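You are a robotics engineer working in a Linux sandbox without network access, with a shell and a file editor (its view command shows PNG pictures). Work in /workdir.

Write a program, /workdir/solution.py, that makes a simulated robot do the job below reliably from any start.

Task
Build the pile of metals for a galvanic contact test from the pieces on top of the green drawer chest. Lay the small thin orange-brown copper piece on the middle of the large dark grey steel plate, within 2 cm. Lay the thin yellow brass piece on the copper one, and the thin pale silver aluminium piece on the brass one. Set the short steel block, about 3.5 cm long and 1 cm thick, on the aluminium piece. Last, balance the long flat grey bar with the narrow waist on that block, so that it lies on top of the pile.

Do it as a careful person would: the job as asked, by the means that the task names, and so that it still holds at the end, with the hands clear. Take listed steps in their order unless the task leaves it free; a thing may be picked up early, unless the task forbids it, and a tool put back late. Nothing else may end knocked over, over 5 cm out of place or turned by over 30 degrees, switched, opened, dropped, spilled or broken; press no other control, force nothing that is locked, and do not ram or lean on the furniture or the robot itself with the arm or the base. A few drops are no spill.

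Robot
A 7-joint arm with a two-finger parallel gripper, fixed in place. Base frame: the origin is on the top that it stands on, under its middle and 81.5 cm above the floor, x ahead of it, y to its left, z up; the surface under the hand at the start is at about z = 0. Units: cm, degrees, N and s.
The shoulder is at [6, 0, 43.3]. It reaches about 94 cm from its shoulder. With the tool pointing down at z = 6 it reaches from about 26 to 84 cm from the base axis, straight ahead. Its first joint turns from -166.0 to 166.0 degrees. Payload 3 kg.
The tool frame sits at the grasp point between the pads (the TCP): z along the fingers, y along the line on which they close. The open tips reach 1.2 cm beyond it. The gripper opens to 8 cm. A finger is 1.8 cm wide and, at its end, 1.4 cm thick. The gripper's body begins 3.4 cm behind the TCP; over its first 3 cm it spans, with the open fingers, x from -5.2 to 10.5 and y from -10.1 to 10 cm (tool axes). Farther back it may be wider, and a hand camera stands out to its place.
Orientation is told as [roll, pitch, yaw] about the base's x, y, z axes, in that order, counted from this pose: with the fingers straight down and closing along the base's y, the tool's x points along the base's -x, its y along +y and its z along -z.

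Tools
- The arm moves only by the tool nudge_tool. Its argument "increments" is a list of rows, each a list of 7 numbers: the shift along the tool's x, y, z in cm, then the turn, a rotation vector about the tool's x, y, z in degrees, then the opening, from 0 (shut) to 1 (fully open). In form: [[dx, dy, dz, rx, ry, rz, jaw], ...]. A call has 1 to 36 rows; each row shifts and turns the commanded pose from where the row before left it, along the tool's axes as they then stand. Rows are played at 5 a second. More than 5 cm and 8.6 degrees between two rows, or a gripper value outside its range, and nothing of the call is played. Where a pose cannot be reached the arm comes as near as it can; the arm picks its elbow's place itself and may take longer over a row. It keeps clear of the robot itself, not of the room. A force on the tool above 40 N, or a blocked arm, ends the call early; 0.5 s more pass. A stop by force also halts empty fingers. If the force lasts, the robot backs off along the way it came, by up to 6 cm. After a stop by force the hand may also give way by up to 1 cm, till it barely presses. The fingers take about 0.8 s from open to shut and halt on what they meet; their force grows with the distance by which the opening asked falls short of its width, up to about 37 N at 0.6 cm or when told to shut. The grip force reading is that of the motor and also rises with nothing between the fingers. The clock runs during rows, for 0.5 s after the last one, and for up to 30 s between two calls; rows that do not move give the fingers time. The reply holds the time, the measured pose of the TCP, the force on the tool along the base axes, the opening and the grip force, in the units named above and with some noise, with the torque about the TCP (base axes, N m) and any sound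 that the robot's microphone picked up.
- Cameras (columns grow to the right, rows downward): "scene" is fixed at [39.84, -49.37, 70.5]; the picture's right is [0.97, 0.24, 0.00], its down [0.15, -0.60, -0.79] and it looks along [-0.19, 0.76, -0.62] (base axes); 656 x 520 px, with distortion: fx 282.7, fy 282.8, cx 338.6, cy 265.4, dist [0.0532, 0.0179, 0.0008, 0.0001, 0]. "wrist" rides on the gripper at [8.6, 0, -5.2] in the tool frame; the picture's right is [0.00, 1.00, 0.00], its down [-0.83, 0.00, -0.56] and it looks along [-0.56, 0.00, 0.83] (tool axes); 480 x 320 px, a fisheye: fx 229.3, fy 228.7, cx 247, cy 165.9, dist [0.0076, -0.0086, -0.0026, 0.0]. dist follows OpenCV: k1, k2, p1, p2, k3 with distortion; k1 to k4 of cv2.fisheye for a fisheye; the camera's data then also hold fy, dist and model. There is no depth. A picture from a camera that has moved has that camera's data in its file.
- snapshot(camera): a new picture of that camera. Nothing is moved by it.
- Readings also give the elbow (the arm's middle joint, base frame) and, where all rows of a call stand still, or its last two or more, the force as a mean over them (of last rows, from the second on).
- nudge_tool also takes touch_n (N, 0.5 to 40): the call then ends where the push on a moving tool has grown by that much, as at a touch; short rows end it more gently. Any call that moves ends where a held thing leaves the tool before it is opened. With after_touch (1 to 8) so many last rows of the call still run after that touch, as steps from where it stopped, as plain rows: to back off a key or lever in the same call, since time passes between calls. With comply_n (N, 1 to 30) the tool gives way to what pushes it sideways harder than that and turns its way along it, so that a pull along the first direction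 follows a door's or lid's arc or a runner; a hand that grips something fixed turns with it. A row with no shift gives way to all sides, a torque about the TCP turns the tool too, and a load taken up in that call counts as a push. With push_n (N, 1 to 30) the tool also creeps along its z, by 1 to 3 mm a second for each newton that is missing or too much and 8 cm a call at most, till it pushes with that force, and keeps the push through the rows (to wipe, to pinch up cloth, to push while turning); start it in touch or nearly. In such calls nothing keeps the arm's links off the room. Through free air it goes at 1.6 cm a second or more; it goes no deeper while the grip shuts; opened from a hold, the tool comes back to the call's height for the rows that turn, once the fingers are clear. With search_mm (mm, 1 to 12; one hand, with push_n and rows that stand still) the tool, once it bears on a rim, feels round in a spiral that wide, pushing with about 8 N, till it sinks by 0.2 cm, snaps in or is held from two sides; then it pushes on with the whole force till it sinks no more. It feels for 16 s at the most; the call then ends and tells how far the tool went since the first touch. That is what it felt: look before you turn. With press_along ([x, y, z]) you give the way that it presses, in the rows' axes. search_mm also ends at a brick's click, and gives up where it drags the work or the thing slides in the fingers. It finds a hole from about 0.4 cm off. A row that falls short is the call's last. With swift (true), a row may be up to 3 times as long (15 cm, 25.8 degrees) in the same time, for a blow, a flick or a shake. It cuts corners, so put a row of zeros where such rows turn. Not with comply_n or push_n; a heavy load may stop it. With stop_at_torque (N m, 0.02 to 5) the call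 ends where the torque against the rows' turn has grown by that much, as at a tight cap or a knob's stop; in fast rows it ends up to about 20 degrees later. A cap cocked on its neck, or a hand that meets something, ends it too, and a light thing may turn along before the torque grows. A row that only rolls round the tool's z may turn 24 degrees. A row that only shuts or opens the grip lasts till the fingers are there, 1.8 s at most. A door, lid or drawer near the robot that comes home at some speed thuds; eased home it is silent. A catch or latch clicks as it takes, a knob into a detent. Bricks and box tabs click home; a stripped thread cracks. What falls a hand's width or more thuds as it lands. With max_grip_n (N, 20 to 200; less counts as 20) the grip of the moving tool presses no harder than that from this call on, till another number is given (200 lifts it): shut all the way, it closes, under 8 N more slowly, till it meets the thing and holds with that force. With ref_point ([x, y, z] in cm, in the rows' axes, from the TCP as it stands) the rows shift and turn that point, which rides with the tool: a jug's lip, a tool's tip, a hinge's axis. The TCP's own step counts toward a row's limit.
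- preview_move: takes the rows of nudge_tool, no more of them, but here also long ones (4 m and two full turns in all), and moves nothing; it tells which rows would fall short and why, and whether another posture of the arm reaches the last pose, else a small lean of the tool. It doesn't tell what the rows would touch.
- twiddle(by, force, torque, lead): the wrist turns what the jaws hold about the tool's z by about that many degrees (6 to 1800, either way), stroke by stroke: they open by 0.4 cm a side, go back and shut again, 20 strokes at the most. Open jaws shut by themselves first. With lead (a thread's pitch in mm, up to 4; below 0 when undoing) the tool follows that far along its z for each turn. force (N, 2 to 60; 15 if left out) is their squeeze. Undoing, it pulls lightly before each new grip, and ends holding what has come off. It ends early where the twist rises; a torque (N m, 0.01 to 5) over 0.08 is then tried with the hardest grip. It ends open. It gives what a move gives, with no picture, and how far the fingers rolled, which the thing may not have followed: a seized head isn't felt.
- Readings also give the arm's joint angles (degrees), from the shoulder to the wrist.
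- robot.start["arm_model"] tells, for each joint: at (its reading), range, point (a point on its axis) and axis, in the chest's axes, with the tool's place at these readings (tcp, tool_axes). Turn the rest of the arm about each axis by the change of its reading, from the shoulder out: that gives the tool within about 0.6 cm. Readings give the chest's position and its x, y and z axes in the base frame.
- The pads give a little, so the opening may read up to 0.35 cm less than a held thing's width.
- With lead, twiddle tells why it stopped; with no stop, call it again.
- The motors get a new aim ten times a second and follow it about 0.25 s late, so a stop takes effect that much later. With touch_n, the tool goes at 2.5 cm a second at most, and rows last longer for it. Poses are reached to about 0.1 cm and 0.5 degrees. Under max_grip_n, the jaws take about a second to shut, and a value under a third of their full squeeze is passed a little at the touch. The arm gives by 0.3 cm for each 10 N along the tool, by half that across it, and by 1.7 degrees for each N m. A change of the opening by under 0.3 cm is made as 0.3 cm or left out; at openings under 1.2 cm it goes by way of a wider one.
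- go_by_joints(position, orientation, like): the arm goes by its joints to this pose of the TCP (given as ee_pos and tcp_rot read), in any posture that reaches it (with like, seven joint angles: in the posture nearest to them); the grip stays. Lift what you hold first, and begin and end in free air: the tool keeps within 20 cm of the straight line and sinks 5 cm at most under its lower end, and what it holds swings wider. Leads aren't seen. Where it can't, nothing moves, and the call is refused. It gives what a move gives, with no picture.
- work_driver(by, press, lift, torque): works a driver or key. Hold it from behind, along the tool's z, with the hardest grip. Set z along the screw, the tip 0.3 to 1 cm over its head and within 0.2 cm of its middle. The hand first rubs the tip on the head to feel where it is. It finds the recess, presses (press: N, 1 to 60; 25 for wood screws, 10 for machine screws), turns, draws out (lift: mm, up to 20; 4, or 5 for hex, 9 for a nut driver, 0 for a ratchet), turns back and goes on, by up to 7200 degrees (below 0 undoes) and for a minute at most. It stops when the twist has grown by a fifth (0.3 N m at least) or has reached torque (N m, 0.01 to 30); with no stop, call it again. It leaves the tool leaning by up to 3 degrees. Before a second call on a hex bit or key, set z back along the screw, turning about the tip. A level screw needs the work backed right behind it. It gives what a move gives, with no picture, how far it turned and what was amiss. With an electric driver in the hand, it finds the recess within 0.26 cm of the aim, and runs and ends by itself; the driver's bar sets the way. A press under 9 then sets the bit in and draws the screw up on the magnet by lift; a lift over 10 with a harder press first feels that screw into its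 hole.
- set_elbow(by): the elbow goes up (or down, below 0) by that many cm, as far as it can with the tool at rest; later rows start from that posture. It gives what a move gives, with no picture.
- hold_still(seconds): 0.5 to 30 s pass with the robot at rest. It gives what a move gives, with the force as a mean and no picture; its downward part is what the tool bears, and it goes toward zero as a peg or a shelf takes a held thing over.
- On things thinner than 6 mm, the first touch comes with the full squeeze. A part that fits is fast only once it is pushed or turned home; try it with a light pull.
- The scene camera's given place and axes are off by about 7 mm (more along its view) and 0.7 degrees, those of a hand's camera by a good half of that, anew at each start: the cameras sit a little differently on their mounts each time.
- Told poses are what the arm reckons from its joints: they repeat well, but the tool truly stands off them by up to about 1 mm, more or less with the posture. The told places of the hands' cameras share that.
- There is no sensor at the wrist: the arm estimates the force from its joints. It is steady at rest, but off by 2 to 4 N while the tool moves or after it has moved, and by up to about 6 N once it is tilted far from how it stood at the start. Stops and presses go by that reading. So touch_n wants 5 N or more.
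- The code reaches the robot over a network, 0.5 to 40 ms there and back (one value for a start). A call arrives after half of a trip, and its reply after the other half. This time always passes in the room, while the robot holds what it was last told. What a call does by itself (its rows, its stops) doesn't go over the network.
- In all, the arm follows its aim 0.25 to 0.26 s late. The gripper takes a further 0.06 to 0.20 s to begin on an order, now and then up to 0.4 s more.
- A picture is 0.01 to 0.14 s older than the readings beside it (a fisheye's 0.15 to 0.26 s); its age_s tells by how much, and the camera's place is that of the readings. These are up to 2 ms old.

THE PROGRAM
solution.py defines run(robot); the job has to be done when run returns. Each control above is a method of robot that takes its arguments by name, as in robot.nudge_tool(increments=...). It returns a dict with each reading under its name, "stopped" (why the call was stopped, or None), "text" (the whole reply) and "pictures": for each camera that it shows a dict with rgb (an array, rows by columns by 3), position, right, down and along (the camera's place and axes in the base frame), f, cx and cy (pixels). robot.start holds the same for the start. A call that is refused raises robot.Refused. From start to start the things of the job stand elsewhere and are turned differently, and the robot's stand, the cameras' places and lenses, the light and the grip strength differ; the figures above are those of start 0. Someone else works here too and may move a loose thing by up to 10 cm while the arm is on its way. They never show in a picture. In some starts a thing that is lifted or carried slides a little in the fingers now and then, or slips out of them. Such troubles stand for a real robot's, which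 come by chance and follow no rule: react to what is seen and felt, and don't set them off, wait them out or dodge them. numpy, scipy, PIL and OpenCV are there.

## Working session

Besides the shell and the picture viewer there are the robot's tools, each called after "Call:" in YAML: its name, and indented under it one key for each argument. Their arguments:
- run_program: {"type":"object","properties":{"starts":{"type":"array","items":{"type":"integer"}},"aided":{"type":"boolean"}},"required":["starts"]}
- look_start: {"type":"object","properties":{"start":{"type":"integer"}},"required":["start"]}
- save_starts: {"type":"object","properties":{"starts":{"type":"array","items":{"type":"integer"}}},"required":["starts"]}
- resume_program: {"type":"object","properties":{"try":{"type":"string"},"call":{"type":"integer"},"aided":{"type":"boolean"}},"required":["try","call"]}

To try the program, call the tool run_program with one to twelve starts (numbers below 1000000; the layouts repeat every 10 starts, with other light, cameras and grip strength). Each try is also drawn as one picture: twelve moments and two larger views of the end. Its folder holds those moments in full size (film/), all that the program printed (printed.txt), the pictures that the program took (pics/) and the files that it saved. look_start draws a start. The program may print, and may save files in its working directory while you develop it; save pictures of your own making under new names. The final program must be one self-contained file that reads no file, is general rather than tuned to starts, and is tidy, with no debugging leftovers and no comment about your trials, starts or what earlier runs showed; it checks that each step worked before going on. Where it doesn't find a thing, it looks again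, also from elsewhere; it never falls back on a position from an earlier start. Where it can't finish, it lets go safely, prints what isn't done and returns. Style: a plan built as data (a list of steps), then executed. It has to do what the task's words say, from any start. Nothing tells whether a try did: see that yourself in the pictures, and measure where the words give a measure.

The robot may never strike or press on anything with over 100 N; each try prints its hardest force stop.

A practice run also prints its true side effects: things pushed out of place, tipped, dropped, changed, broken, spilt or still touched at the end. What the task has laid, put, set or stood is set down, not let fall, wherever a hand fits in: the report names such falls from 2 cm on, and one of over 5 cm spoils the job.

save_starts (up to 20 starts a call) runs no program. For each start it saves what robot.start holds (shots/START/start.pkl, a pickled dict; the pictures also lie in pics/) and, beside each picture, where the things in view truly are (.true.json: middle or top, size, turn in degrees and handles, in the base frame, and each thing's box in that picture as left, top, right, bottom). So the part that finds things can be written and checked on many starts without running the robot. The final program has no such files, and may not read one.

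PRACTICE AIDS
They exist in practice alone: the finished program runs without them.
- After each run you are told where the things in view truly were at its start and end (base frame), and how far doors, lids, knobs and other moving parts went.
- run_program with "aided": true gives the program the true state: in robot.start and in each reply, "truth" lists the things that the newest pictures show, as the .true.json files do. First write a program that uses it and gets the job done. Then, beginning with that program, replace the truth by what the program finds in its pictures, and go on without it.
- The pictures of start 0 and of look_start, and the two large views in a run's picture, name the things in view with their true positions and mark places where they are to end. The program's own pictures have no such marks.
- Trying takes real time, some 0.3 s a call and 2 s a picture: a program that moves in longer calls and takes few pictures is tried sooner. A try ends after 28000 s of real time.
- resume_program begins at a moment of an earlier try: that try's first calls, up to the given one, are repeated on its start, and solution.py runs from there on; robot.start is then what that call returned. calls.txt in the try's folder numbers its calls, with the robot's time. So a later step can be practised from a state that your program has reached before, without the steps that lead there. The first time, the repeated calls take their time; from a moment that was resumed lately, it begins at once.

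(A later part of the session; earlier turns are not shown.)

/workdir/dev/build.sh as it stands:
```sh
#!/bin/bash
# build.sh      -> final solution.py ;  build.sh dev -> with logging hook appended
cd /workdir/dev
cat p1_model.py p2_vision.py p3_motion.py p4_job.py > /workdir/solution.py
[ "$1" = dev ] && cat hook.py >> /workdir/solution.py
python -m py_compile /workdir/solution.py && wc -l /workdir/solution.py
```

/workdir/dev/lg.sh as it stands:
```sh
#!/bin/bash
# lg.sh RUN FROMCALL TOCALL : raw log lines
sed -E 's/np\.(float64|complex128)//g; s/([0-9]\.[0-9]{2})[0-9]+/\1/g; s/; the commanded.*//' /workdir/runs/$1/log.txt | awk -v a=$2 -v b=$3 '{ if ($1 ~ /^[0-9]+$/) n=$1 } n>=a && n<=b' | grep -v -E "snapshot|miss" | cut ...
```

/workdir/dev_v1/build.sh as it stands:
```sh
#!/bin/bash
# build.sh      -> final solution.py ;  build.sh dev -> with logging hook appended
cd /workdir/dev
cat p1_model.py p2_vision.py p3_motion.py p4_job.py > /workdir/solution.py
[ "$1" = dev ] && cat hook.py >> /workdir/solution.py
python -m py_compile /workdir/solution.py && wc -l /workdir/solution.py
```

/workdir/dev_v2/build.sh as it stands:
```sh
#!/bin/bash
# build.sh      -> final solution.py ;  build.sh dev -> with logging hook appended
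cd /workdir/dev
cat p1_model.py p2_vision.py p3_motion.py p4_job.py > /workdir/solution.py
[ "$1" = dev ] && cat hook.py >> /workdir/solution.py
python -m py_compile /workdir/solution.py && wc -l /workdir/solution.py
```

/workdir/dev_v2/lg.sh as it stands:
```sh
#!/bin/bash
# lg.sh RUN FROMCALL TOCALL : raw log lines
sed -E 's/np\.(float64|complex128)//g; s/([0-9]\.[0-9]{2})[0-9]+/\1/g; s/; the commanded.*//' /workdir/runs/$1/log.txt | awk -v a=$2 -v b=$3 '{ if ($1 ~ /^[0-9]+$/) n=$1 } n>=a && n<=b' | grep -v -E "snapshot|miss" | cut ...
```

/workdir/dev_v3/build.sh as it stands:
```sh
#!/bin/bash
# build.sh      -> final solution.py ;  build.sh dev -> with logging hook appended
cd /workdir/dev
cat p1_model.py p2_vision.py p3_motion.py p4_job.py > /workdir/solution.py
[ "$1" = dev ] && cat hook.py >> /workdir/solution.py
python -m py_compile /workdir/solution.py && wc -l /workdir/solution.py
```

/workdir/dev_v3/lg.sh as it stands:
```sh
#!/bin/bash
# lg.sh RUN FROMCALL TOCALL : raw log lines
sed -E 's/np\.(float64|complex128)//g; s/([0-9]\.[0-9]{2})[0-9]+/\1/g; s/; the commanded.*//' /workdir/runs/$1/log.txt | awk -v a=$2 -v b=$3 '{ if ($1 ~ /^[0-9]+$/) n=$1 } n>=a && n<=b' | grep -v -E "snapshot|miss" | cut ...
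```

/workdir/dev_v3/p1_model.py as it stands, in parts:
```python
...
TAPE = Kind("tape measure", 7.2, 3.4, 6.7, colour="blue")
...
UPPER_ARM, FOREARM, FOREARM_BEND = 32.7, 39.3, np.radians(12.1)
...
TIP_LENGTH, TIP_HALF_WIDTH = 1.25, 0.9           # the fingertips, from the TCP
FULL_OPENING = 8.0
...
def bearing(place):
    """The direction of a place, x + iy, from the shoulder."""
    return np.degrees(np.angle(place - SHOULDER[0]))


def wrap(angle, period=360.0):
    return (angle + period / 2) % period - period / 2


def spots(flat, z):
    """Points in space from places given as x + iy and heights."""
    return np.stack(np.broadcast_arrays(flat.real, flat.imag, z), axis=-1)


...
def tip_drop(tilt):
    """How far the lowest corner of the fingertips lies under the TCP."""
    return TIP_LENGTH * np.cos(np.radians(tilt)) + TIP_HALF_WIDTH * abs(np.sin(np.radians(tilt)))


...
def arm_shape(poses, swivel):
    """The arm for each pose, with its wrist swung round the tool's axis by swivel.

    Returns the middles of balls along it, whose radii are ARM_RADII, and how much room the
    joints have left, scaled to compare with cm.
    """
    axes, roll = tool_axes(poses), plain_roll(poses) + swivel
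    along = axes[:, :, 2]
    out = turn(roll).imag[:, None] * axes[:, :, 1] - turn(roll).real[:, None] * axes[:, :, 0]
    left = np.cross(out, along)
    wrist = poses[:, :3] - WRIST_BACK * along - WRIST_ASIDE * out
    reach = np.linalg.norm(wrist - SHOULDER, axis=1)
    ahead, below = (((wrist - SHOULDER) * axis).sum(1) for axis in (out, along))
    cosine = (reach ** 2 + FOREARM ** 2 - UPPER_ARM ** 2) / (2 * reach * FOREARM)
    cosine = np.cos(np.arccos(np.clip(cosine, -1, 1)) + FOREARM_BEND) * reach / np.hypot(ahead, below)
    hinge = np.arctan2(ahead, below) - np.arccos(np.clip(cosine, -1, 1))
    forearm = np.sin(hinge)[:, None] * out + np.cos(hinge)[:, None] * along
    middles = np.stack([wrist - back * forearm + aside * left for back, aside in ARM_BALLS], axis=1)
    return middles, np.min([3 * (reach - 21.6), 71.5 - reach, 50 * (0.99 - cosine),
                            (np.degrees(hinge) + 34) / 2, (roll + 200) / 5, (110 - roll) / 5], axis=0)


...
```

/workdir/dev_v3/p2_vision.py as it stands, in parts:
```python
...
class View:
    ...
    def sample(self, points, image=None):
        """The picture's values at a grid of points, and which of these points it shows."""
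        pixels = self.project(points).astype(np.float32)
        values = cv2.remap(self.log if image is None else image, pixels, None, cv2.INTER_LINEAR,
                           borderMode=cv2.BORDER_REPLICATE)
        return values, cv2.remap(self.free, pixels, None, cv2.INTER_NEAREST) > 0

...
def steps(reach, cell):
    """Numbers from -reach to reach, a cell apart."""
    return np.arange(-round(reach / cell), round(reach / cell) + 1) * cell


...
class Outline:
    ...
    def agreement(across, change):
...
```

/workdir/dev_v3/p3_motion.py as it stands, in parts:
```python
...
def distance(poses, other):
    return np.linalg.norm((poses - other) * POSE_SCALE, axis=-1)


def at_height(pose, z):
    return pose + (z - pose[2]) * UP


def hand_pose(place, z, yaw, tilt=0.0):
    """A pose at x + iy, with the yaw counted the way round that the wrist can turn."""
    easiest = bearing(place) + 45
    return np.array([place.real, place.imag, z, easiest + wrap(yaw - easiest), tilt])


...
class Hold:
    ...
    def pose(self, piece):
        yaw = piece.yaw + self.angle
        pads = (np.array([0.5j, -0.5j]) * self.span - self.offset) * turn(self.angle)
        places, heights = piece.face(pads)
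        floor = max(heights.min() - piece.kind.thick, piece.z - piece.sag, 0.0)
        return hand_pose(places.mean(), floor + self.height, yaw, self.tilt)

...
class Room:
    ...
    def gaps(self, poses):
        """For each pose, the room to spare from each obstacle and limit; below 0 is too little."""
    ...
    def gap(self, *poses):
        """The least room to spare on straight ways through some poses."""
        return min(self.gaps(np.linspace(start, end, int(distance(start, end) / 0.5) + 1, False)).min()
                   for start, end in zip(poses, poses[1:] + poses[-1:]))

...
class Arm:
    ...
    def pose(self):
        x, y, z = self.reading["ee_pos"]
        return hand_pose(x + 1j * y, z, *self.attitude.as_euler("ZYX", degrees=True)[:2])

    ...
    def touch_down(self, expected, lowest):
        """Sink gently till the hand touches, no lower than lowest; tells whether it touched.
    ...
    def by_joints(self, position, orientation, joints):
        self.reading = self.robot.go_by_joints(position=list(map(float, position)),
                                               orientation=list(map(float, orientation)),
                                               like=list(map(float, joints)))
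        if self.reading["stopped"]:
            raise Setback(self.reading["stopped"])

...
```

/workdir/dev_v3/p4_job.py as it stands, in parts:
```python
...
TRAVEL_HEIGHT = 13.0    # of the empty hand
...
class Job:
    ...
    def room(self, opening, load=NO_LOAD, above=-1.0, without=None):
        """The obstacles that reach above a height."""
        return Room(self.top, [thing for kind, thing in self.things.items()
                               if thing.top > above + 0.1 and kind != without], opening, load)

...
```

```bash
cd /workdir/dev; cat p4_job.py; cat hook.py
```

```text
# ---------------------------------------------------------------- the job

CARRY_HEIGHT = 3.6      # of a carried piece's underside: just over the pile
TRAVEL_HEIGHT = 13.0    # of the empty hand
ROUNDS = 60             # how often the job may be taken up anew
SURVEY = [(0.0, 6, -90), (1.0, 6, -90), (0.9, 0, 0), (0.0, 0, 0),      # (share of the way out,
          (0.0, -8, 90), (1.0, -6, 90), (0.7, 0, 180), (-0.1, 0, 180)]  # place across, yaw)


class Job:
    """Knows where the things lie and what the hand holds, and carries out steps."""

    def __init__(self, robot):
        self.arm = Arm(robot)
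        self.mount = None
        self.things, self.missed = {}, {}
        self.held, self.hold = None, None
        self.failures, self.vain_searches = Counter(), Counter()
        self.surveys = 0
        pictures, elbow = robot.start["pictures"], np.array(robot.start["elbow"])
        joints = [SHOULDER * (1, 1, 0.4), SHOULDER, elbow, self.arm.pose[:3] + (0, 0, WRIST_BACK)]
        links = np.array([(*point, 8.0) for start, end in zip(joints, joints[1:])
                          for point in np.linspace(start, end, 6)])
        self.top = find_top([self.view(pictures["wrist"]), self.view(pictures["scene"], links)],
                            bearing(complex(*self.arm.pose[:2])))

    # ---- getting about

    def room(self, opening, load=NO_LOAD, above=-1.0, without=None):
        """The obstacles that reach above a height."""
        return Room(self.top, [thing for kind, thing in self.things.items()
                               if thing.top > above + 0.1 and kind != without], opening, load)

    def slipped(self):
        return self.held and self.arm.width < 0.55 * self.held.width

    def check_grip(self):
        if self.slipped():
            raise Setback(f"the {self.held.name} slipped out of the fingers")

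    def move(self, goal, pace):
        self.arm.move(goal, pace)
        self.check_grip()

    def travel(self, goal):
        """Bring the empty hand to a goal, high above the things."""
        room, start = self.room(self.arm.width), self.arm.pose
        stops = []
        if distance(at_height(start, goal[2]), goal) > 6:
            stops = [at_height(pose, TRAVEL_HEIGHT) for pose in (start, goal)
                     if pose[2] < TRAVEL_HEIGHT - 1
                     and room.gap(pose, at_height(pose, TRAVEL_HEIGHT)) > min(room.gap(pose), 0) - 0.1]
        for stop in stops + [goal]:
            for pose in room.route(self.arm.pose, stop, headroom=8):
                self.glide(room, pose, 2.0 if pose[2] < TRAVEL_HEIGHT - 1 else 4.0)

    def carry(self, target):
        """Bring the held piece over a target: low, and round the other pieces where it can be."""
        start, goal = self.arm.pose, self.hold.pose(replace(target, z=CARRY_HEIGHT))
        load = self.hold.load(self.held)
        room = self.room(self.arm.width, load)
        loose = [replace(thing, z=CARRY_HEIGHT) for thing in room.things
                 if thing.z == 0 and thing.kind not in (PLATE, TAPE)]
        try:
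            route = Room(self.top, room.things + loose, self.arm.width, load).route(start, goal, 0)
        except Setback:
            route = room.route(start, goal, headroom=0)
        for pose in route:
            self.glide(room, pose, 2.0)

    def glide(self, room, goal, pace):
        """Move straight to a goal; near the wall in stages, keeping the forearm off it."""
        stages = np.linspace(self.arm.pose, goal, int(distance(self.arm.pose, goal) / 6) + 2)[1:]
        while len(stages):
            gaps = room.forearm_gaps(stages, self.arm.swivel + np.array([-20, 20]))
            roomy = np.logical_and.accumulate(gaps.min(1) > 0).sum()
            if not roomy:
                self.swing_clear(room, stages[:3])
            self.move(stages[max(roomy - 1, 0)], pace)
            stages = stages[max(roomy, 1):]

    def swing_clear(self, room, stages):
        """Swing the forearm till it will be clear of the wall at the next few stages."""
        changes = np.array([0, 10, -10, 20, -20, 30, -30, 45, -45, 60, -60])
        angle = 18
        for _ in range(8):
            swivel = self.arm.swivel
            gaps = room.forearm_gaps(np.vstack([self.arm.pose, stages]), swivel + changes)
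            change = changes[np.minimum(gaps[1:], -0.2).sum(0).argmax()]
            if change == 0 or angle > 30:
                break
            self.arm.swing(angle * np.sign(change))
            angle += 12 * (abs(self.arm.swivel - swivel) < 3)
        if gaps[1, 0] < min(gaps[0, 0], -1.0) - 0.1:
            raise Setback("the forearm does not get clear of the wall")

    def over_top(self, share, across, z, yaw):
        """A pose over the top's middle line, a share of the way out to its far end."""
        along = 45 + share * np.clip(self.top.far - 62, 5, 25)
        place = (along + 1j * ((self.top.left + self.top.right) / 2 + across)) * turn(self.top.yaw)
        return hand_pose(place, z, bearing(place) + np.clip(yaw - bearing(place), -100, 188))

    def go_home(self, yaw):
        """Bring the empty hand high over the middle of the top, and straighten the arm there.

        An arm that has wound itself up goes the rest of the way by its joints.
        """
        home = self.over_top(0.5, 0, 24, self.arm.pose[3])
        try:
            self.travel(home)
        except FellShort:
            if self.arm.pose[2] < TAPE.thick:
                raise
            self.arm.straighten(home)
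        self.arm.straighten(self.over_top(0.5, 0, 24, yaw))

    def approach(self, goal, opening):
        """Bring the empty hand down to a goal; a long way begins with a straightened arm."""
        if distance(at_height(self.arm.pose, goal[2]), goal) > 14:
            self.go_home(goal[3])
        self.arm.set_opening(opening)
        self.travel(goal)

    # ---- looking

    def view(self, camera, others=NO_LOAD):
        """A picture just taken, with what the hand, the base and other balls hide left out."""
        balls = np.vstack([finger_balls(self.arm.width), HAND])
        hand = np.c_[placed(balls, self.arm.pose)[0], balls[:, 3]]
        return View(camera, np.vstack([hand, BASE_BALLS, others]), self.mount)

    def survey(self):
        """Look over the whole top, from other places each time, and note where the things lie."""
        z, change = ((24, 0), (21, 15), (26, -15))[self.surveys % 3]
        self.surveys += 1
        poses = [self.over_top(share, across, z, self.top.yaw + yaw + change)
                 for share, across, yaw in SURVEY]
        self.go_home(poses[0][3])
        self.arm.set_opening(FULL_OPENING)
        views = []
        for pose in poses:
            self.travel(pose)
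            views.append(self.view(self.arm.picture()))
        if PLATE not in self.things:
            self.calibrate(views)
        self.take_stock(views)

    def calibrate(self, views):
        mount = find_mount(views, self.top)
        if mount is None:
            raise Setback("the small pieces are not to be seen")
        for view in views:
            view.remount(mount)
        top = find_wall(views, find_top(views, self.top.yaw))
        if top is None:
            raise Setback("the wall behind the chest is not to be seen")
        self.mount, self.top = mount, top

    def take_stock(self, views):
        """Find all things anew, from the top of the pile down; what is covered is still there."""
        tape = find_tape(views, self.top)
        if tape:
            self.things[TAPE] = tape
        before = self.things.get(PLATE)
        self.find(PLATE, views, supports=[])
        plate = self.known(PLATE)
        if before and abs(plate.place - before.place) > 0.5:
            self.things.update({kind: carried_along(thing, before, plate)
                                for kind, thing in self.things.items() if thing.z > 0})
        found = []
        for kind in (step.piece for step in reversed(PLAN)):
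            old = self.things.get(kind)
            if not (old and any(thing.z > old.z + 0.1 and thing.beside(old.place) < 0.3
                                for thing in found)):
                self.find(kind, views, [thing for thing in self.things.values()
                                        if thing.kind not in (kind, TAPE) and not thing.slope])
            found += [self.things[kind]] if kind in self.things else []

    def find(self, kind, views, supports):
        """Bring a thing's place up to date from a survey.  Faint matches get a closer look."""
        old = self.things.get(kind)
        for thing, score in search(kind, views, self.top, supports, [old] if old else []):
            if old and score < LIKELY:
                return
            if score < CERTAIN and not (old and abs(thing.place - old.place) < 0.3):
                near = hand_pose(thing.place, thing.z, bearing(thing.place) + 180)
                thing = self.inspect(thing, near)
            if thing:
                self.things[kind] = thing
                return
        self.vain_searches[kind] += 1

    def inspect(self, thing, near):
        """A close look at a thing, from near a pose and in doubt from elsewhere; None if gone.

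        Where surveys have searched for it in vain, the light is poor and a fainter match will do.
        """
        lookouts = self.room(self.arm.width).lookouts(thing, near)
        best, best_score = None, LIKELY * 0.88 ** min(self.vain_searches[thing.kind], 3)
        for _ in range(3):
            if len(lookouts) == 0 or best_score > CERTAIN:
                break
            self.approach(lookouts[0], self.arm.opening)
            views = [self.view(self.arm.picture())]
            found, score = refit(thing, views, (1.5, 1.5), twist=8)
            if score > best_score and colour_of(found, views) == thing.kind.colour:
                best, best_score = found, score
            if thing.z > 0:
                self.check_plate(views)
            lookouts = lookouts[abs(lookouts[:, 3] - lookouts[0, 3]) > 60]
        return best

    def confirm(self, kind, near):
        """Bring the place of a thing up to date by a close look.

        A survey that finds it again just where the last close look missed it is believed.
        """
        known, missed = self.known(kind), self.missed.pop(kind, np.inf)
        thing = self.inspect(known, near)
        if thing is None and abs(known.place - missed) > 0.5:
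            self.missed[kind] = self.things.pop(kind).place
            raise Setback(f"the {kind.name} is no longer where it was")
        self.things[kind] = thing or known
        return self.things[kind]

    def check_plate(self, views):
        for plate, score in search(PLATE, views, self.top, [], [self.known(PLATE)])[:1]:
            if score > CERTAIN and abs(plate.place - self.things[PLATE].place) > 0.7:
                raise Setback(f"the {PLATE.name} has been moved")

    def load_slid(self):
        """Whether the held piece has slid in the fingers; the hold is brought up to date.

        The same picture has to show the plate where it was.
        """
        camera, pose = self.arm.picture(), self.arm.pose
        self.check_grip()
        expected = self.hold.piece(self.held, pose)
        along_pads = (0.15, 1.2) if self.hold.angle % 180 else (2.0, 0.15)
        piece, score = refit(expected, [View(camera, BASE_BALLS, self.mount)], along_pads, twist=2)
        slid = score > LIKELY and abs(piece.place - expected.place) > 0.35
        if slid:
            offset = (piece.place - complex(*pose[:2])) * turn(-pose[3])
            self.hold = replace(self.hold, offset=offset)
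        self.check_plate([self.view(camera, thing_balls(piece.box(), 0.3, inflate=True))])
        return slid

    def known(self, kind):
        if kind not in self.things:
            raise Setback(f"the {kind.name} is not to be seen")
        return self.things[kind]

    def holds_good(self, step):
        """Whether a step's piece lies flat on the middle of its support."""
        piece, support = self.things.get(step.piece), self.things.get(step.onto)
        return bool(piece and support and not piece.slope and abs(piece.z - support.top) < 0.1
                    and abs(piece.place - support.place) < step.within)

    def steps_left(self):
        return list(itertools.dropwhile(self.holds_good, PLAN))

    # ---- choosing

    def choose_hold(self, piece, support):
        """The best way to take a piece that is to go on a support: (hold, way in)."""
        best_cost, best = np.inf, None
        for cost, hold in holds_for(piece.kind):
            if cost >= best_cost:
                break
            hold, pose = replace(hold, awkward=hold.awkward or bool(piece.slope)), hold.pose(piece)
            floor = pose[2] - tip_drop(hold.tilt)
            room = self.room(hold.opening, above=floor)
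            shut = self.room(hold.span, above=floor, without=piece.kind)
            if room.gap(pose) < 0 or shut.gap(pose) < 0:
                continue
            gap, way = room.way_in(pose)
            if gap < 0:
                continue
            cost += 8 * max(0.6 - gap, 0) + 0.005 * abs(pose[3] - bearing(piece.place) - 45)
            cost += 6 * max(self.failures[piece.kind, hold.manner] - 1, 0)
            if support and not hold.awkward:
                cost += self.choose_target(piece.kind, hold, support, least_gap=0.1)[0]
            if cost < best_cost:
                best_cost, best = cost, (hold, way)
        if best is None:
            raise Setback(f"the hand does not fit at the {piece.kind.name}")
        return best

    def clearance(self, target, hold):
        """The room to spare when a held piece is brought down to a target and let go."""
        room = self.room(hold.opening, hold.load(target.kind), above=target.z, without=target.kind)
        return room.gap(hold.pose(replace(target, z=CARRY_HEIGHT)), hold.pose(target))

    def choose_target(self, kind, hold, support, least_gap):
        """Where a held piece is to lie on its support, best along it: (cost, target or None)."""
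        along = self.pile_yaw(support) if support.kind == PLATE else support.yaw
        best = 30.0, None
        for (cost, change), flip in itertools.product(
                ((0, 0), (6, 15), (6, -15), (8, 90), (12, 45), (12, -45)), (0, 180)):
            if cost < best[0]:
                target = Thing(kind, support.place, wrap(along + change + flip), support.top)
                gap, yaw = self.clearance(target, hold), hold.pose(target)[3]
                cost += 4 * max(1 - gap, 0) + 0.005 * abs(yaw - bearing(target.place) - 45)
                if gap > least_gap and cost < best[0]:
                    best = cost, target
        return best

    def target_on(self, support):
        target = self.choose_target(self.held, self.hold, support, least_gap=-0.1)[1]
        if self.hold.awkward or target is None:
            raise Setback(f"the {self.held.name} needs a better grip")
        return target

    def pile_yaw(self, plate):
        """The direction for the pile that leaves the hand and the bar most room."""
        hold = holds_for(BAR)[0][1]
        return max((plate.yaw + change for change in (0, 90, 20, -20, 70, -70, 45, -45)),
                   key=lambda yaw: min(2.0, max(
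                       self.clearance(Thing(BAR, plate.place, yaw + flip, plate.top + 1.5), hold)
                       for flip in (0, 180))))

    def places_near(self, middle, from_edge):
        """Places all over the top, the nearest to a middle first."""
        places = top_grid(self.top, 2.0).ravel()
        places = places[self.top.inside(spots(places, 0.0)) > from_edge]
        return places[np.argsort(abs(places - middle))]

    def free_spot(self):
        """The nearest place on the top where the held piece lies in the open."""
        pose, radius, room = self.arm.pose, self.held.length / 2, self.room(FULL_OPENING)
        places = self.places_near(complex(*pose[:2]), from_edge=radius + 4)
        spare = np.min([thing.beside(places) for thing in self.things.values()], axis=0)
        for place in places[spare > radius + 2.5]:
            around = [hand_pose(place, TIP_LENGTH, bearing(place) + yaw) for yaw in range(-45, 136, 45)]
            if room.gaps(around).min() > 0.5:
                for change in (0, 30, -30, 60, -60, 90, -90):
                    target = Thing(self.held, place, pose[3] + change - self.hold.angle)
                    if self.clearance(target, self.hold) > 0:
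                        return target
        raise Setback(f"there is no free spot for the {self.held.name}")

    def roomier_spot(self, piece, hold):
        """The nearest place to which a piece can be slid, and where the fingers fit round it."""
        room, start = self.room(0.0, hold.load(piece.kind), without=piece.kind), hold.pose(piece)
        least = np.minimum(room.gaps(start) - 0.1, 0)
        plain = [grip for _, grip in holds_for(piece.kind)[:2]]
        for place in self.places_near(piece.place, from_edge=5)[4:400]:
            target = replace(piece, place=place)
            if (max(self.clearance(target, grip) for grip in plain) > 0.3
                    and (room.gaps(np.linspace(start, hold.pose(target), 30)) > least).all()):
                return target
        raise Setback(f"the {piece.kind.name} is hemmed in")

    # ---- handling

    def pick_up(self, kind, support=None):
        pose = self.choose_hold(self.known(kind), support)[1][-1]
        self.go_home(pose[3])
        self.arm.set_opening(FULL_OPENING)
        piece = self.confirm(kind, near=pose)
        hold, (entry, above, pose) = self.choose_hold(piece, support)
        self.failures[kind, hold.manner] += 1
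        self.approach(entry, hold.opening)
        self.move(above, 0.8)
        if not hold.span:
            self.slide(piece, hold)
            raise Setback(f"the {kind.name} had to be slid out into the open")
        deeper = 0.15 if piece.slope else 0.5 if piece.z in (0.0, PLATE.thick) else -0.05
        if self.arm.touch_down(pose[2], pose[2] - deeper):
            self.move(self.arm.pose + 0.08 * UP, 0.1)
        self.arm.set_opening(0.0)
        del self.things[kind]
        narrowest = kind.width if hold.awkward else hold.span
        if not 0.6 * narrowest < self.arm.width < hold.span + 0.35:
            self.arm.set_opening(hold.opening)
            self.move(entry, 0.8)
            raise Setback(f"the fingers did not close on the {kind.name}")
        self.failures[kind, hold.manner] -= 1
        self.held, self.hold = kind, replace(hold, height=self.arm.pose[2] - piece.z + piece.sag)
        self.move(above, 0.3)
        self.move(entry, 0.8)

    def slide(self, piece, hold):
        """Press the shut fingertips on the piece under them, and draw it out into the open."""
        goal = hold.pose(self.roomier_spot(piece, hold))
        if self.arm.touch_down(goal[2], goal[2] - 0.3) and self.arm.pose[2] < goal[2] + 0.3:
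            del self.things[piece.kind]
            self.glide(self.room(0.0), at_height(goal, self.arm.pose[2] - 0.05), 0.5)
        self.move(self.arm.pose + 0.6 * UP, 0.3)

    def set_down(self, target):
        """Lower the held piece by touch on to its target, and let go."""
        pose = self.hold.pose(target)
        self.move(pose + 0.6 * UP, 0.6)
        touched = self.arm.touch_down(pose[2], pose[2] - 0.6 if target.z else tip_drop(pose[4]) - 0.5)
        self.check_grip()
        if target.z and not (touched and -0.25 < self.arm.pose[2] - pose[2] < 0.7):
            self.move(pose + 2 * UP, 0.6)
            raise Setback(f"the {self.held.name} did not come to rest at the right height")
        self.move(self.arm.pose + 0.08 * UP, 0.1)
        self.arm.set_opening(self.hold.opening)
        self.things[self.held], self.held = target, None
        self.move(self.arm.pose + 3 * UP, 0.6)

    def put_aside(self):
        """Free the hand: what it still holds is set down in the open."""
        if self.slipped():
            self.held = None
        if self.held:
            self.failures[self.held, self.hold.manner] += not self.hold.awkward
            spot = self.free_spot()
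            self.carry(spot)
            self.set_down(spot)

    def carry_out(self, step):
        """Lay a step's piece in its place, and check that it lies there."""
        strays = [self.things[later.piece] for later in PLAN[PLAN.index(step) + 1:]
                  if later.piece in self.things and self.things[later.piece].z > 0]
        if strays:
            self.pick_up(max(strays, key=lambda thing: thing.top).kind)
            raise Setback(f"the {self.held.name} lay in the way")
        support = self.known(step.onto)
        self.pick_up(step.piece, support)
        target = self.target_on(support)
        self.carry(target)
        if self.load_slid():
            target = self.target_on(support)
            self.carry(target)
        self.set_down(target)
        self.check(step)

    def check(self, step):
        """See that a step holds good.  Shifts as small as the camera's errors are left out."""
        laid = self.things[step.piece]
        if abs(self.confirm(step.piece, near=self.arm.pose).place - laid.place) < 0.3:
            self.things[step.piece] = replace(self.things[step.piece], place=laid.place)
        if not self.holds_good(step):
            raise Setback(f"the {step.piece.name} lies off the middle of the {step.onto.name}")

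    def let_go(self):
        """Leave the hand empty and clear, as far as that can be done."""
        with suppress(Setback, self.arm.robot.Refused):
            self.put_aside()
        with suppress(Setback, self.arm.robot.Refused):
            if self.held:
                self.arm.touch_down(self.hold.height, self.hold.height - 0.5)
                self.arm.set_opening(self.hold.opening)
                self.held = None
            self.go_home(self.arm.pose[3])


def run(robot):
    job = Job(robot)
    for _ in range(ROUNDS):
        try:
            job.put_aside()
            job.survey()
            steps = job.steps_left()
            if not steps:
                break
            if steps != PLAN:
                job.check(PLAN[-len(steps) - 1])
            for step in steps:
                job.carry_out(step)
                print(f"The {step.piece.name} lies on the {step.onto.name}.")
        except (Setback, robot.Refused) as setback:
            print(f"Looking again: {setback}.")
    job.let_go()
    for step in job.steps_left():
        print(f"Not done: the {step.piece.name} is not on the {step.onto.name}.")


# ======== dev hook (not part of the final program)
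import pickle as _pk, time as _tm
_log = open('log.txt', 'w', buffering=1)
def _say(*a): _log.write(' '.join(str(x) for x in a) + '\n')
_N = {'copper coupon': COPPER, 'brass coupon': BRASS, 'aluminium coupon': ALUMINIUM, 'mould base plate': PLATE, 'gauge block': BLOCK, 'tensile bar': BAR, 'tape measure': TAPE}
_truth = {}
_state = {'job': None, 'n': 0, 'last': None}
def _fmt(t): return '%s(%.2f %.2f y%.1f z%.2f%s)' % (t.kind.name[:7], t.place.real, t.place.imag, t.yaw, t.z, ' sag%.2f' % t.sag if t.slope else '') if t else 'None'
def _err(t):
    r = _truth.get(t.kind) if t else None
    if not r: return ''
    d = t.place - r.place
    return 'err(%.2f %.2f y%.1f z%.2f)' % (d.real, d.imag, wrap(t.yaw - r.yaw, 180), t.z - r.z)
def _arm_gap(j, r):
    if 'arm_model' not in j.arm.robot.start: return 99
    m = j.arm.robot.start['arm_model']; pts = np.array(m['point']); ax = np.array(m['axis']); ax = ax / np.linalg.norm(ax, axis=1)[:, None]
    R = np.eye(3); t = np.zeros(3); P = []; A = []
    for i in range(7):
        P.append(R @ pts[i] + t + SHOULDER * (0, 0, 1)); A.append(R @ ax[i])
        Ri = Rotation.from_rotvec(ax[i] * (r['joint angles'][i] - m['at'][i]), degrees=True).as_matrix(); t = t + R @ (pts[i] - Ri @ pts[i]); R = R @ Ri
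    return (j.top.before_wall(np.array([P[5] - b * A[4] + a * A[5] for b, a in ARM_BALLS])) - ARM_RADII).min()
class _Proxy:
    def __init__(s, r):
        s._r = r; s.start = r.start; s.Refused = r.Refused; s._see(r.start)
        if len(r.start.get('pictures') or {}) < 2:
            r.start['pictures'] = {c: r.snapshot(camera=c)['pictures'][c] for c in ('scene', 'wrist')}
    def _see(s, r):
        for t in r.get('truth') or []:
            if t['name'] in _N:
                k = _N[t['name']]; new = Thing(k, complex(*t['centre'][:2]), t['yaw'], round(t['centre'][2] - k.thick / 2, 2) if t['foot_top_z'][1] - t['foot_top_z'][0] > k.thick + .05 else t['foot_top_z'][0]); old = _truth.get(k)
                if old and (abs(old.place - new.place) > .05 or abs(wrap(old.yaw - new.yaw, 180)) > 1 or abs(old.z - new.z) > .05) and not (_state['job'] and _state['job'].held == k):
                    _say('   TRUTH moved', _fmt(old), '->', _fmt(new), t['foot_top_z'])
                _truth[k] = new
    def __getattr__(s, name):
        def call(**k):
            r = getattr(s._r, name)(**k); s._see(r); _state['n'] += 1
            if name == 'snapshot':
                j = _state['job']
                _pk.dump(dict(cam=r['pictures'][k['camera']], truth=r.get('truth'), last=_state['last'], mount=j.mount, top=vars(j.top), held=j.held and j.held.name,
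                              hold=j.hold and vars(j.hold), things={k.name: (t.place, t.yaw, t.z, t.slope) for k, t in j.things.items()}), open('snap%03d.pkl' % _state['n'], 'wb'))
                _say(_state['n'], 'snapshot')
            elif 'ee_pos' in r:
                _state['last'] = {a: b for a, b in r.items() if a not in ('pictures', 'truth')}
                if name != 'hold_still':
                    j = _state['job']
                    _say(_state['n'], name[:5], len(k.get('increments', [])), 'touch' * ('touch_n' in k), r['ee_pos'], r['tcp_rot'], 'F', r['contact_force'], 'w', r['width'], r['grip_force'],
                         [round(x) for x in r['joint angles']], 'wall %.1f' % _arm_gap(j, r), [l for l in r['text'].split('\n') if 'leant' in l or 'touch' in l] or '', 't', r['clock'], (r['stopped'] or '')[:75], r.get('sound') or '')
            return r
        return call
def _wrap(cls, name, before=None, after=None):
    f = getattr(cls, name)
    def g(self, *a, **k):
        if before: before(self, *a, **k)
        r = f(self, *a, **k)
        if after: after(self, r, *a, **k)
        return r
    setattr(cls, name, g)
_wrap(Job, '__init__', before=lambda j, r: _state.update(job=None), after=lambda j, r, *a: (_state.update(job=j), _say('TOP', j.top)))
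_wrap(Job, 'calibrate', after=lambda j, r, *a: _say('CALIB', j.mount.round(2), j.top))
_wrap(Job, 'take_stock', after=lambda j, r, *a: [_say('STOCK', _fmt(t), _err(t)) for t in j.things.values()])
_wrap(Job, 'choose_hold', after=lambda j, r, p, s: _say('HOLD', p.kind.name, r[0], np.round(r[1][0] - r[1][2], 1)))
_wrap(Job, 'set_down', before=lambda j, t: _say('SET', _fmt(t), j.hold, j.hold.pose(t).round(2)))
_wrap(Arm, 'move', after=lambda a, r, goal, pace: distance(a.pose, goal) > .15 and _say('   miss', (a.pose - goal).round(2)))
_fit, _search = fit, search
def fit(guess, views, reach=(0.6, 0.6), twist=6.0):
    t, s = _fit(guess, views, reach, twist)
    if max(reach) > 1 or max(reach) < .2: _say('   FIT' if max(reach) > 1 else '   NEAR', _fmt(t), 'score %.2f' % s, colour_of(t, views), 'moved %.2f' % abs(t.place - guess.place), _err(t))
    return t, s
def search(kind, views, top, supports, hints=()):
    t0 = _tm.process_time(); m = _search(kind, views, top, supports, hints)
    _say('   SEARCH', ' | '.join('%s %.2f' % (_fmt(t), s) for t, s in m[:3]), "%.1fs" % (_tm.process_time() - t0))
    return m
_print = print
def print(*a): _say('PRINT', *a); _print(*a)
_run = run
ROUNDS = 16
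def run(robot):
    t = _tm.process_time(); _run(_Proxy(robot)); _say('cpu', _tm.process_time() - t)
```

```bash
cd /workdir/dev; awk 'length > 100 {print FILENAME": "FNR": "length": "$0}' p*.py; grep -n -i "FellShort\|did not get\|PRINT" ../runs/032_start316/log.txt | head -20; cat ev2.sh; cat res.py; python -m pyflakes p1_model.py 2>&1 | head -3
```

```text
p1_model.py: 265: 102:     cosine = np.cos(np.arccos(np.clip(cosine, -1, 1)) + FOREARM_BEND) * reach / np.hypot(ahead, below)
p1_model.py: 270: 102:                             (np.degrees(hinge) + 34) / 2, (roll + 200) / 5, (110 - roll) / 5], axis=0)
p2_vision.py: 293: 101:     """The dark, plain, level rectangle that reaches out from the robot, roughly towards an angle."""
p2_vision.py: 345: 103:     across, change = max(itertools.product(across + np.arange(-0.9, 1, 0.15), np.arange(-3, 3.1, 0.5)),
p2_vision.py: 388: 101:     votes = sum(cv2.blur(np.multiply(*view.sample(spots(grid, TAPE.thick / 2), blue)), (9, 9)) ** 0.5
p2_vision.py: 402: 104:             scores += np.multiply(*view.sample(spots(flat, 3.3 + disc.imag), blue)) @ wanted / len(ring)
p3_motion.py: 124: 103:         return min(self.gaps(np.linspace(start, end, int(distance(start, end) / 0.5) + 1, False)).min()
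p3_motion.py: 252: 109:         longest = max(np.linalg.norm(change[:3]), np.linalg.norm(change[3:]) / min(3 * pace + 1, 7.5) * pace)
p3_motion.py: 257: 101:         turns = Rotation.from_matrix(axes[:-1].transpose(0, 2, 1) @ axes[1:]).as_rotvec(degrees=True)
p3_motion.py: 303: 104:         self.by_joints(pose[:3], (0, 0, wrap(pose[3])), (towards, 16, 0, 131, 0, 35, towards - pose[3]))
p4_job.py: 54: 103:                      and room.gap(pose, at_height(pose, TRAVEL_HEIGHT)) > min(room.gap(pose), 0) - 0.1]
p4_job.py: 336: 104:             around = [hand_pose(place, TIP_LENGTH, bearing(place) + yaw) for yaw in range(-45, 136, 45)]
p4_job.py: 397: 102:         touched = self.arm.touch_down(pose[2], pose[2] - 0.6 if target.z else tip_drop(pose[4]) - 0.5)
124:PRINT Looking again: the brass piece needs a better grip.
226:PRINT The brass piece lies on the copper piece.
269:PRINT The aluminium piece lies on the brass piece.
294:PRINT Looking again: stopped in row 4: the held thing left the tool; the commanded pose is now the measured one.
399:PRINT The steel block lies on the aluminium piece.
445:PRINT The flat bar lies on the steel block.
#!/bin/bash
grep -E "PRINT|HOLD|FIT|SEARCH|leant|SET|STOCK" ../runs/$1/log.txt | grep -v -E "SEARCH steel p|STOCK (steel p|tape)" | sed -E 's/np\.(float64|complex128)//g; s/([0-9]\.[0-9]{2})[0-9]+/\1/g; s/height=[^,]*, //; s/ \| [^|]*\) 0\.[0-9]+ [0-9.]+s$//; s/(SET [^)]*\)).*/\1/; s/Hold\(|span=[^,]*, //g' | uniq | cut -c1-${2:-125}
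"""res.py RUN CALL [ROUNDS]: dev build that starts with what the job knew at that call"""
import sys,glob,pickle,subprocess,numpy as np
run,call=sys.argv[1],int(sys.argv[2])
f=[f for f in sorted(glob.glob(f'/workdir/runs/{run}/snap*.pkl'),key=lambda f:int(f.split('snap')[1][:-4])) if int(f.split('snap')[1][:-4])<=call][-1]
d=pickle.load(open(f,'rb')); subprocess.run(['/workdir/dev/build.sh','dev'])
open('/workdir/solution.py','a').write(f'''
ROUNDS = {sys.argv[3] if len(sys.argv)>3 else 8}
def _preset(j, r, *a):
    j.mount = np.array({d['mount'].tolist()!r}); j.top = Top(**{d['top']!r})
    kinds = {{k.name: k for k in _N.values()}}
    j.things = {{kinds[n]: Thing(kinds[n], *v) for n, v in {d['things']!r}.items()}}
_wrap(Job, '__init__', after=_preset)
''')
print(f,list(d['things']))
python3.13: No module named pyflakes
```

```bash
cd /workdir/dev; python - <<'EOF'
import re
def sub(f, a, b):
    s=open(f).read(); assert s.count(a)==1,(f,a,s.count(a)); open(f,'w').write(s.replace(a,b))
f='p1_model.py'
sub(f,'''    cosine = (reach ** 2 + FOREARM ** 2 - UPPER_ARM ** 2) / (2 * reach * FOREARM)
    cosine = np.cos(np.arccos(np.clip(cosine, -1, 1)) + FOREARM_BEND) * reach / np.hypot(ahead, below)
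''','''    cosine = (reach ** 2 + FOREARM ** 2 - UPPER_ARM ** 2) / (2 * reach * FOREARM)
    off_shoulder = np.arccos(np.clip(cosine, -1, 1)) + FOREARM_BEND
    cosine = np.cos(off_shoulder) * reach / np.hypot(ahead, below)
''')
sub(f,'''    return middles, np.min([3 * (reach - 21.6), 71.5 - reach, 50 * (0.99 - cosine),
                            (np.degrees(hinge) + 34) / 2, (roll + 200) / 5, (110 - roll) / 5], axis=0)
''','''    joint_room = [3 * (reach - 21.6), 71.5 - reach, 50 * (0.99 - cosine),
                  (np.degrees(hinge) + 34) / 2, (roll + 200) / 5, (110 - roll) / 5]
    return middles, np.min(joint_room, axis=0)
''')
f='p2_vision.py'
sub(f,'"""The dark, plain, level rectangle that reaches out from the robot, roughly towards an angle."""',
 '"""The dark, plain, level rectangle that reaches out from the robot, about towards an angle."""')
sub(f,'''    across, change = max(itertools.product(across + np.arange(-0.9, 1, 0.15), np.arange(-3, 3.1, 0.5)),
                         key=lambda plane: agreement(*plane))
''','''    planes = itertools.product(across + steps(0.9, 0.15), steps(3, 0.5))
    across, change = max(planes, key=lambda plane: agreement(*plane))
''')
sub(f,'''    votes = sum(cv2.blur(np.multiply(*view.sample(spots(grid, TAPE.thick / 2), blue)), (9, 9)) ** 0.5
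                for view, blue in zip(views, blues))
''','''    half_way_up = spots(grid, TAPE.thick / 2)
    votes = sum(cv2.blur(np.multiply(*view.sample(half_way_up, blue)), (9, 9)) ** 0.5
                for view, blue in zip(views, blues))
''')
sub(f,'''            scores += np.multiply(*view.sample(spots(flat, 3.3 + disc.imag), blue)) @ wanted / len(ring)
''','''            seen_blue = np.multiply(*view.sample(spots(flat, 3.3 + disc.imag), blue))
            scores += seen_blue @ wanted / len(ring)
''')
f='p3_motion.py'
sub(f,'''        return min(self.gaps(np.linspace(start, end, int(distance(start, end) / 0.5) + 1, False)).min()
                   for start, end in zip(poses, poses[1:] + poses[-1:]))
''','''        ways = (np.linspace(start, end, int(distance(start, end) / 0.5) + 1, endpoint=False)
                for start, end in zip(poses, poses[1:] + poses[-1:]))
        return min(self.gaps(way).min() for way in ways)
''')
sub(f,'''        longest = max(np.linalg.norm(change[:3]), np.linalg.norm(change[3:]) / min(3 * pace + 1, 7.5) * pace)
        poses = np.linspace(self.pose, goal, int(longest / pace) + 2)
''','''        turning_pace = min(3 * pace + 1, 7.5)
        count = max(np.linalg.norm(change[:3]) / pace, np.linalg.norm(change[3:]) / turning_pace)
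        poses = np.linspace(self.pose, goal, int(count) + 2)
''')
sub(f,'''        turns = Rotation.from_matrix(axes[:-1].transpose(0, 2, 1) @ axes[1:]).as_rotvec(degrees=True)
        return np.c_[shifts, turns, np.full(len(shifts), self.opening / FULL_OPENING)].tolist()
''','''        turns = Rotation.from_matrix(axes[:-1].transpose(0, 2, 1) @ axes[1:])
        jaws = np.full(len(shifts), self.opening / FULL_OPENING)
        return np.c_[shifts, turns.as_rotvec(degrees=True), jaws].tolist()
''')
sub(f,'''        self.by_joints(pose[:3], (0, 0, wrap(pose[3])), (towards, 16, 0, 131, 0, 35, towards - pose[3]))
''','''        joints = (towards, 16, 0, 131, 0, 35, towards - pose[3])
        self.by_joints(pose[:3], (0, 0, wrap(pose[3])), joints)
''')
f='p4_job.py'
sub(f,'''            stops = [at_height(pose, TRAVEL_HEIGHT) for pose in (start, goal)
                     if pose[2] < TRAVEL_HEIGHT - 1
                     and room.gap(pose, at_height(pose, TRAVEL_HEIGHT)) > min(room.gap(pose), 0) - 0.1]
''','''            for pose in (start, goal):
                high = at_height(pose, TRAVEL_HEIGHT)
                if pose[2] < high[2] - 1 and room.gap(pose, high) > min(room.gap(pose), 0) - 0.1:
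                    stops.append(high)
''')
sub(f,'''            around = [hand_pose(place, TIP_LENGTH, bearing(place) + yaw) for yaw in range(-45, 136, 45)]
''','''            around = [hand_pose(place, TIP_LENGTH, bearing(place) + yaw)
                      for yaw in range(-45, 136, 45)]
''')
sub(f,'''        touched = self.arm.touch_down(pose[2], pose[2] - 0.6 if target.z else tip_drop(pose[4]) - 0.5)
''','''        lowest = pose[2] - 0.6 if target.z else tip_drop(pose[4]) - 0.5
        touched = self.arm.touch_down(pose[2], lowest)
''')
EOF
awk 'length > 100 {print FILENAME": "FNR": "length": "$0}' p*.py; ./build.sh dev; time python fake.py 0 0 4 5 2>&1 | tail -20
```

```text
1574 /workdir/solution.py
== start 0
(120, 7.704385995864868)
== start 4
(100, 6.497620105743408)
== start 5
(116, 7.283597707748413)
real	0m21.908s
user	0m21.759s
sys	0m0.269s
```

```bash
cd /workdir/dev; ls ../runs | tail -20; ./lg.sh 029_start316 300 320 | cut -c1-220; python res.py 029_start316 314 4
```

```text
024_start203
025_start203
026_start203
027_start204
028_start204
029_start300
029_start301
029_start303
029_start304
029_start305
029_start306
029_start307
029_start308
029_start309
029_start313
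029_start314
029_start316
030_start316
031_start306
032_start316
300 go_by 0  [30.87, 2.15, 7.58] [0.3, 0.0, -163.2] F [0.5, -0.3, 0.6] w 7.99 0.1 [-4, 30, -2, 149, -146, -1, -57] wall 22.1  t 356.8  
301 go_by 0  [30.88, 2.15, 7.58] [0.3, 0.0, -163.2] F [0.6, -0.4, 0.6] w 7.99 0.0 [-4, 30, -2, 149, -146, -1, -57] wall 22.1  t 357.5  
302 nudge 2  [35.15, 1.91, 9.14] [0.1, -0.1, -163.2] F [-0.6, 0.1, 0.0] w 7.99 0.1 [6, 30, -12, 143, -142, -10, -59] wall 18.9  t 358.4  
303 go_by 0  [35.11, 1.92, 9.15] [0.1, 0.0, -163.2] F [-0.3, 0.0, 0.1] w 7.99 0.1 [6, 30, -12, 143, -142, -9, -59] wall 18.9  t 359.3  
304 go_by 0  [35.11, 1.92, 9.15] [0.1, 0.0, -163.2] F [-0.3, 0.0, 0.1] w 7.99 0.0 [6, 30, -12, 143, -142, -9, -59] wall 18.9  t 360.1  
305 nudge 2  [39.35, 1.69, 10.74] [0.1, -0.1, -163.2] F [-1.1, -0.3, 0.5] w 7.99 0.0 [16, 32, -21, 136, -142, -18, -56] wall 15.6  t 361.0  
306 go_by 0  [39.33, 1.67, 10.76] [0.1, 0.0, -163.2] F [-0.4, 0.2, 0.7] w 7.99 0.1 [14, 32, -18, 135, -148, -17, -49] wall 16.1  t 361.9  
307 go_by 0  [39.33, 1.68, 10.75] [0.1, 0.0, -163.2] F [-0.4, 0.3, 0.7] w 7.99 0.2 [14, 32, -18, 135, -148, -17, -49] wall 16.1  t 362.6  
308 go_by 0  [39.33, 1.68, 10.75] [0.1, 0.0, -163.2] F [-0.4, 0.2, 0.6] w 7.99 0.2 [14, 32, -18, 135, -148, -17, -49] wall 16.1  t 363.4  
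309 nudge 2  [43.58, 1.44, 12.36] [0.1, -0.1, -163.2] F [-1.0, -0.3, 1.1] w 7.99 0.0 [18, 34, -23, 127, -149, -24, -47] wall 14.3  t 364.3  
   FIT copper (50.61 -11.14 y-0.5 z0.80) score 0.90 orange moved 0.03 
   NEAR copper (50.61 -11.14 y-0.5 z0.80) score 0.90 orange moved 0.03 
   SEARCH steel p(50.61 -11.01 y-0.5 z0.00) 0.85 0.0s
HOLD brass piece Hold(angle=180, tilt=30, offset=(-0.19+0j), height=(1.53), span=(2.5), opening=(4.5), awkward=True) [0. 0. 3. 0. 0.]
312 go_by 0  [43.62, 1.41, 12.4] [0.1, 0.0, -163.2] F [-0.9, 0.0, 0.2] w 7.99 0.1 [16, 34, -19, 126, -153, -24, -42] wall 14.9  t 366.8  
313 nudge 2  [47.71, 2.26, 16.28] [0.0, 0.0, -164.7] F [-1.3, -0.1, -0.2] w 7.99 0.0 [21, 34, -25, 118, -154, -33, -37] wall 12.8  t 367.7  
314 nudge 2  [48.55, 2.37, 16.96] [0.0, 0.3, -164.8] F [-0.2, -0.3, 0.9] w 7.99 0.0 [15, 33, -16, 116, -164, -33, -28] wall 14.5  t 368.5  
PRINT Looking again: the arm did not get to where it was sent.
315 nudge 2  [48.96, 2.5, 17.32] [0.3, 1.1, -165.1] F [0.1, -0.6, -0.3] w 7.99 0.1 [16, 32, -17, 116, -164, -33, -27] wall 14.3  t 369.3  
PRINT Looking again: the arm did not get to where it was sent.
316 nudge 2  [49.25, 2.59, 17.64] [0.3, 1.1, -165.1] F [-0.5, 0.0, -0.4] w 7.99 0.0 [16, 32, -17, 115, -164, -33, -27] wall 14.2  t 370.0  
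PRINT Looking again: the arm did not get to where it was sent.
317 nudge 2  [49.44, 2.6, 17.8] [0.3, 1.9, -165.6] F [-0.2, 0.5, -0.2] w 7.99 0.0 [16, 32, -17, 116, -163, -33, -27] wall 14.3  t 370.7  
PRINT Looking again: the arm did not get to where it was sent.
318 nudge 2  [49.7, 2.69, 17.97] [0.3, 1.8, -165.6] F [-0.6, -0.6, -0.4] w 7.99 0.0 [16, 32, -17, 115, -163, -33, -26] wall 14.2  t 371.5  
PRINT Looking again: the arm did not get to where it was sent.
319 nudge 2  [49.9, 2.76, 18.23] [0.3, 2.6, -165.6] F [-1.5, -0.6, -1.0] w 7.99 0.1 [16, 32, -17, 115, -163, -33, -27] wall 14.3  t 372.2  
PRINT Looking again: the arm did not get to where it was sent.
320 nudge 2  [50.03, 2.78, 18.3] [0.3, 2.5, -165.6] F [-1.4, 0.3, -0.2] w 7.99 0.1 [16, 32, -17, 115, -163, -33, -27] wall 14.3  t 373.0  
PRINT Looking again: the arm did not get to where it was sent.
1574 /workdir/solution.py
/workdir/runs/029_start316/snap311.pkl ['tape measure', 'steel plate', 'flat bar', 'steel block', 'aluminium piece', 'copper piece', 'brass piece']
```

Call:
resume_program:
  try: "029_start316"
  call: 314

```text
start 316: the program ran to its end; ended at 792 s after 350 calls; force stops 0; side effects: none; picture: runs/033_start316/film.png
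truly, at the start (base frame, cm): copper coupon middle [74.2, -8.8, 0.2], turned -90.0 degrees; mould base plate middle [50.7, -11.0, 0.4], turned -1.0 degrees; brass coupon middle [25.7, 2.4, 0.2], turned -34.0 degrees; aluminium coupon middle [27.6, 8.4, 0.2], turned 9.0 degrees; gauge block middle [35.4, 1.8, 0.5], turned 17.0 degrees; tensile bar middle [73.1, 13.6, 0.2], turned 57.0 degrees; specimen archive drawer A2 middle [60.6, -4.9, -11.1], slid to 0.0 (shut 0.0, open 33.5); steel coupon middle [54.1, -10.7, -12.5], turned -63.0 degrees; steel coupon middle [60.0, -10.4, -12.5], turned 35.0 degrees; steel coupon middle [46.5, -10.9, -12.5], turned 80.0 degrees; tape measure middle [75.8, 23.6, 3.3], turned 59.0 degrees
truly, at the end (base frame, cm): copper coupon middle [50.7, -11.1, 0.9], turned 180.0 degrees; mould base plate middle [50.7, -11.0, 0.4], turned -1.0 degrees; brass coupon middle [50.7, -11.2, 1.2], turned 0.0 degrees; aluminium coupon middle [50.8, -11.2, 1.5], turned 0.0 degrees; gauge block middle [50.8, -11.2, 2.2], turned 0.0 degrees; tensile bar middle [50.6, -11.2, 2.9], turned 0.0 degrees; tape measure middle [75.8, 23.6, 3.3], turned 59.0 degrees; specimen archive drawer A2 middle [60.6, -4.9, -11.1], slid to 0.0 (shut 0.0, open 33.5); steel coupon middle [54.1, -10.7, -12.5], turned -63.0 degrees; steel coupon middle [60.0, -10.4, -12.5], turned 35.0 degrees; steel coupon middle [46.5, -10.9, -12.5], turned 80.0 degrees
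truly, parts that move: specimen archive drawer A2 slides from 0 (shut) to 335 (open) mm: 0 at the start, 0 to 0 on the way, 0 at the end; specimen archive drawer A1 slides from 0 (shut) to 335 (open) mm: 0 at the start, 0 to 0 on the way, 0 at the end; specimen archive drawer A3 slides from 0 (shut) to 335 (open) mm: 0 at the start, 0 to 0 on the way, 0 at the end; specimen archive drawer A4 slides from 0 (shut) to 335 (open) mm: 0 at the start, 0 to 0 on the way, 0 at the end; specimen archive drawer A5 slides from 0 (shut) to 335 (open) mm: 0 at the start, 0 to 0 on the way, 0 at the end; specimen archive drawer A6 slides from 0 (shut) to 335 (open) mm: 0 at the start, 0 to 0 on the way, 0 at the end
Looking again: the brass piece needs a better grip.
Looking again: stopped in row 1: the held thing left the tool; the commanded pose is now the measured one.
Looking again: stopped in row 6: the held thing left the tool; the commanded pose is now the measured one.
The brass piece lies on the copper piece.
The aluminium piece lies on the brass piece.
The steel block lies on the aluminium piece.
The flat bar lies on the steel block.
```

```bash
cd /workdir/dev; ./build.sh dev
```

```text
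1574 /workdir/solution.py
```

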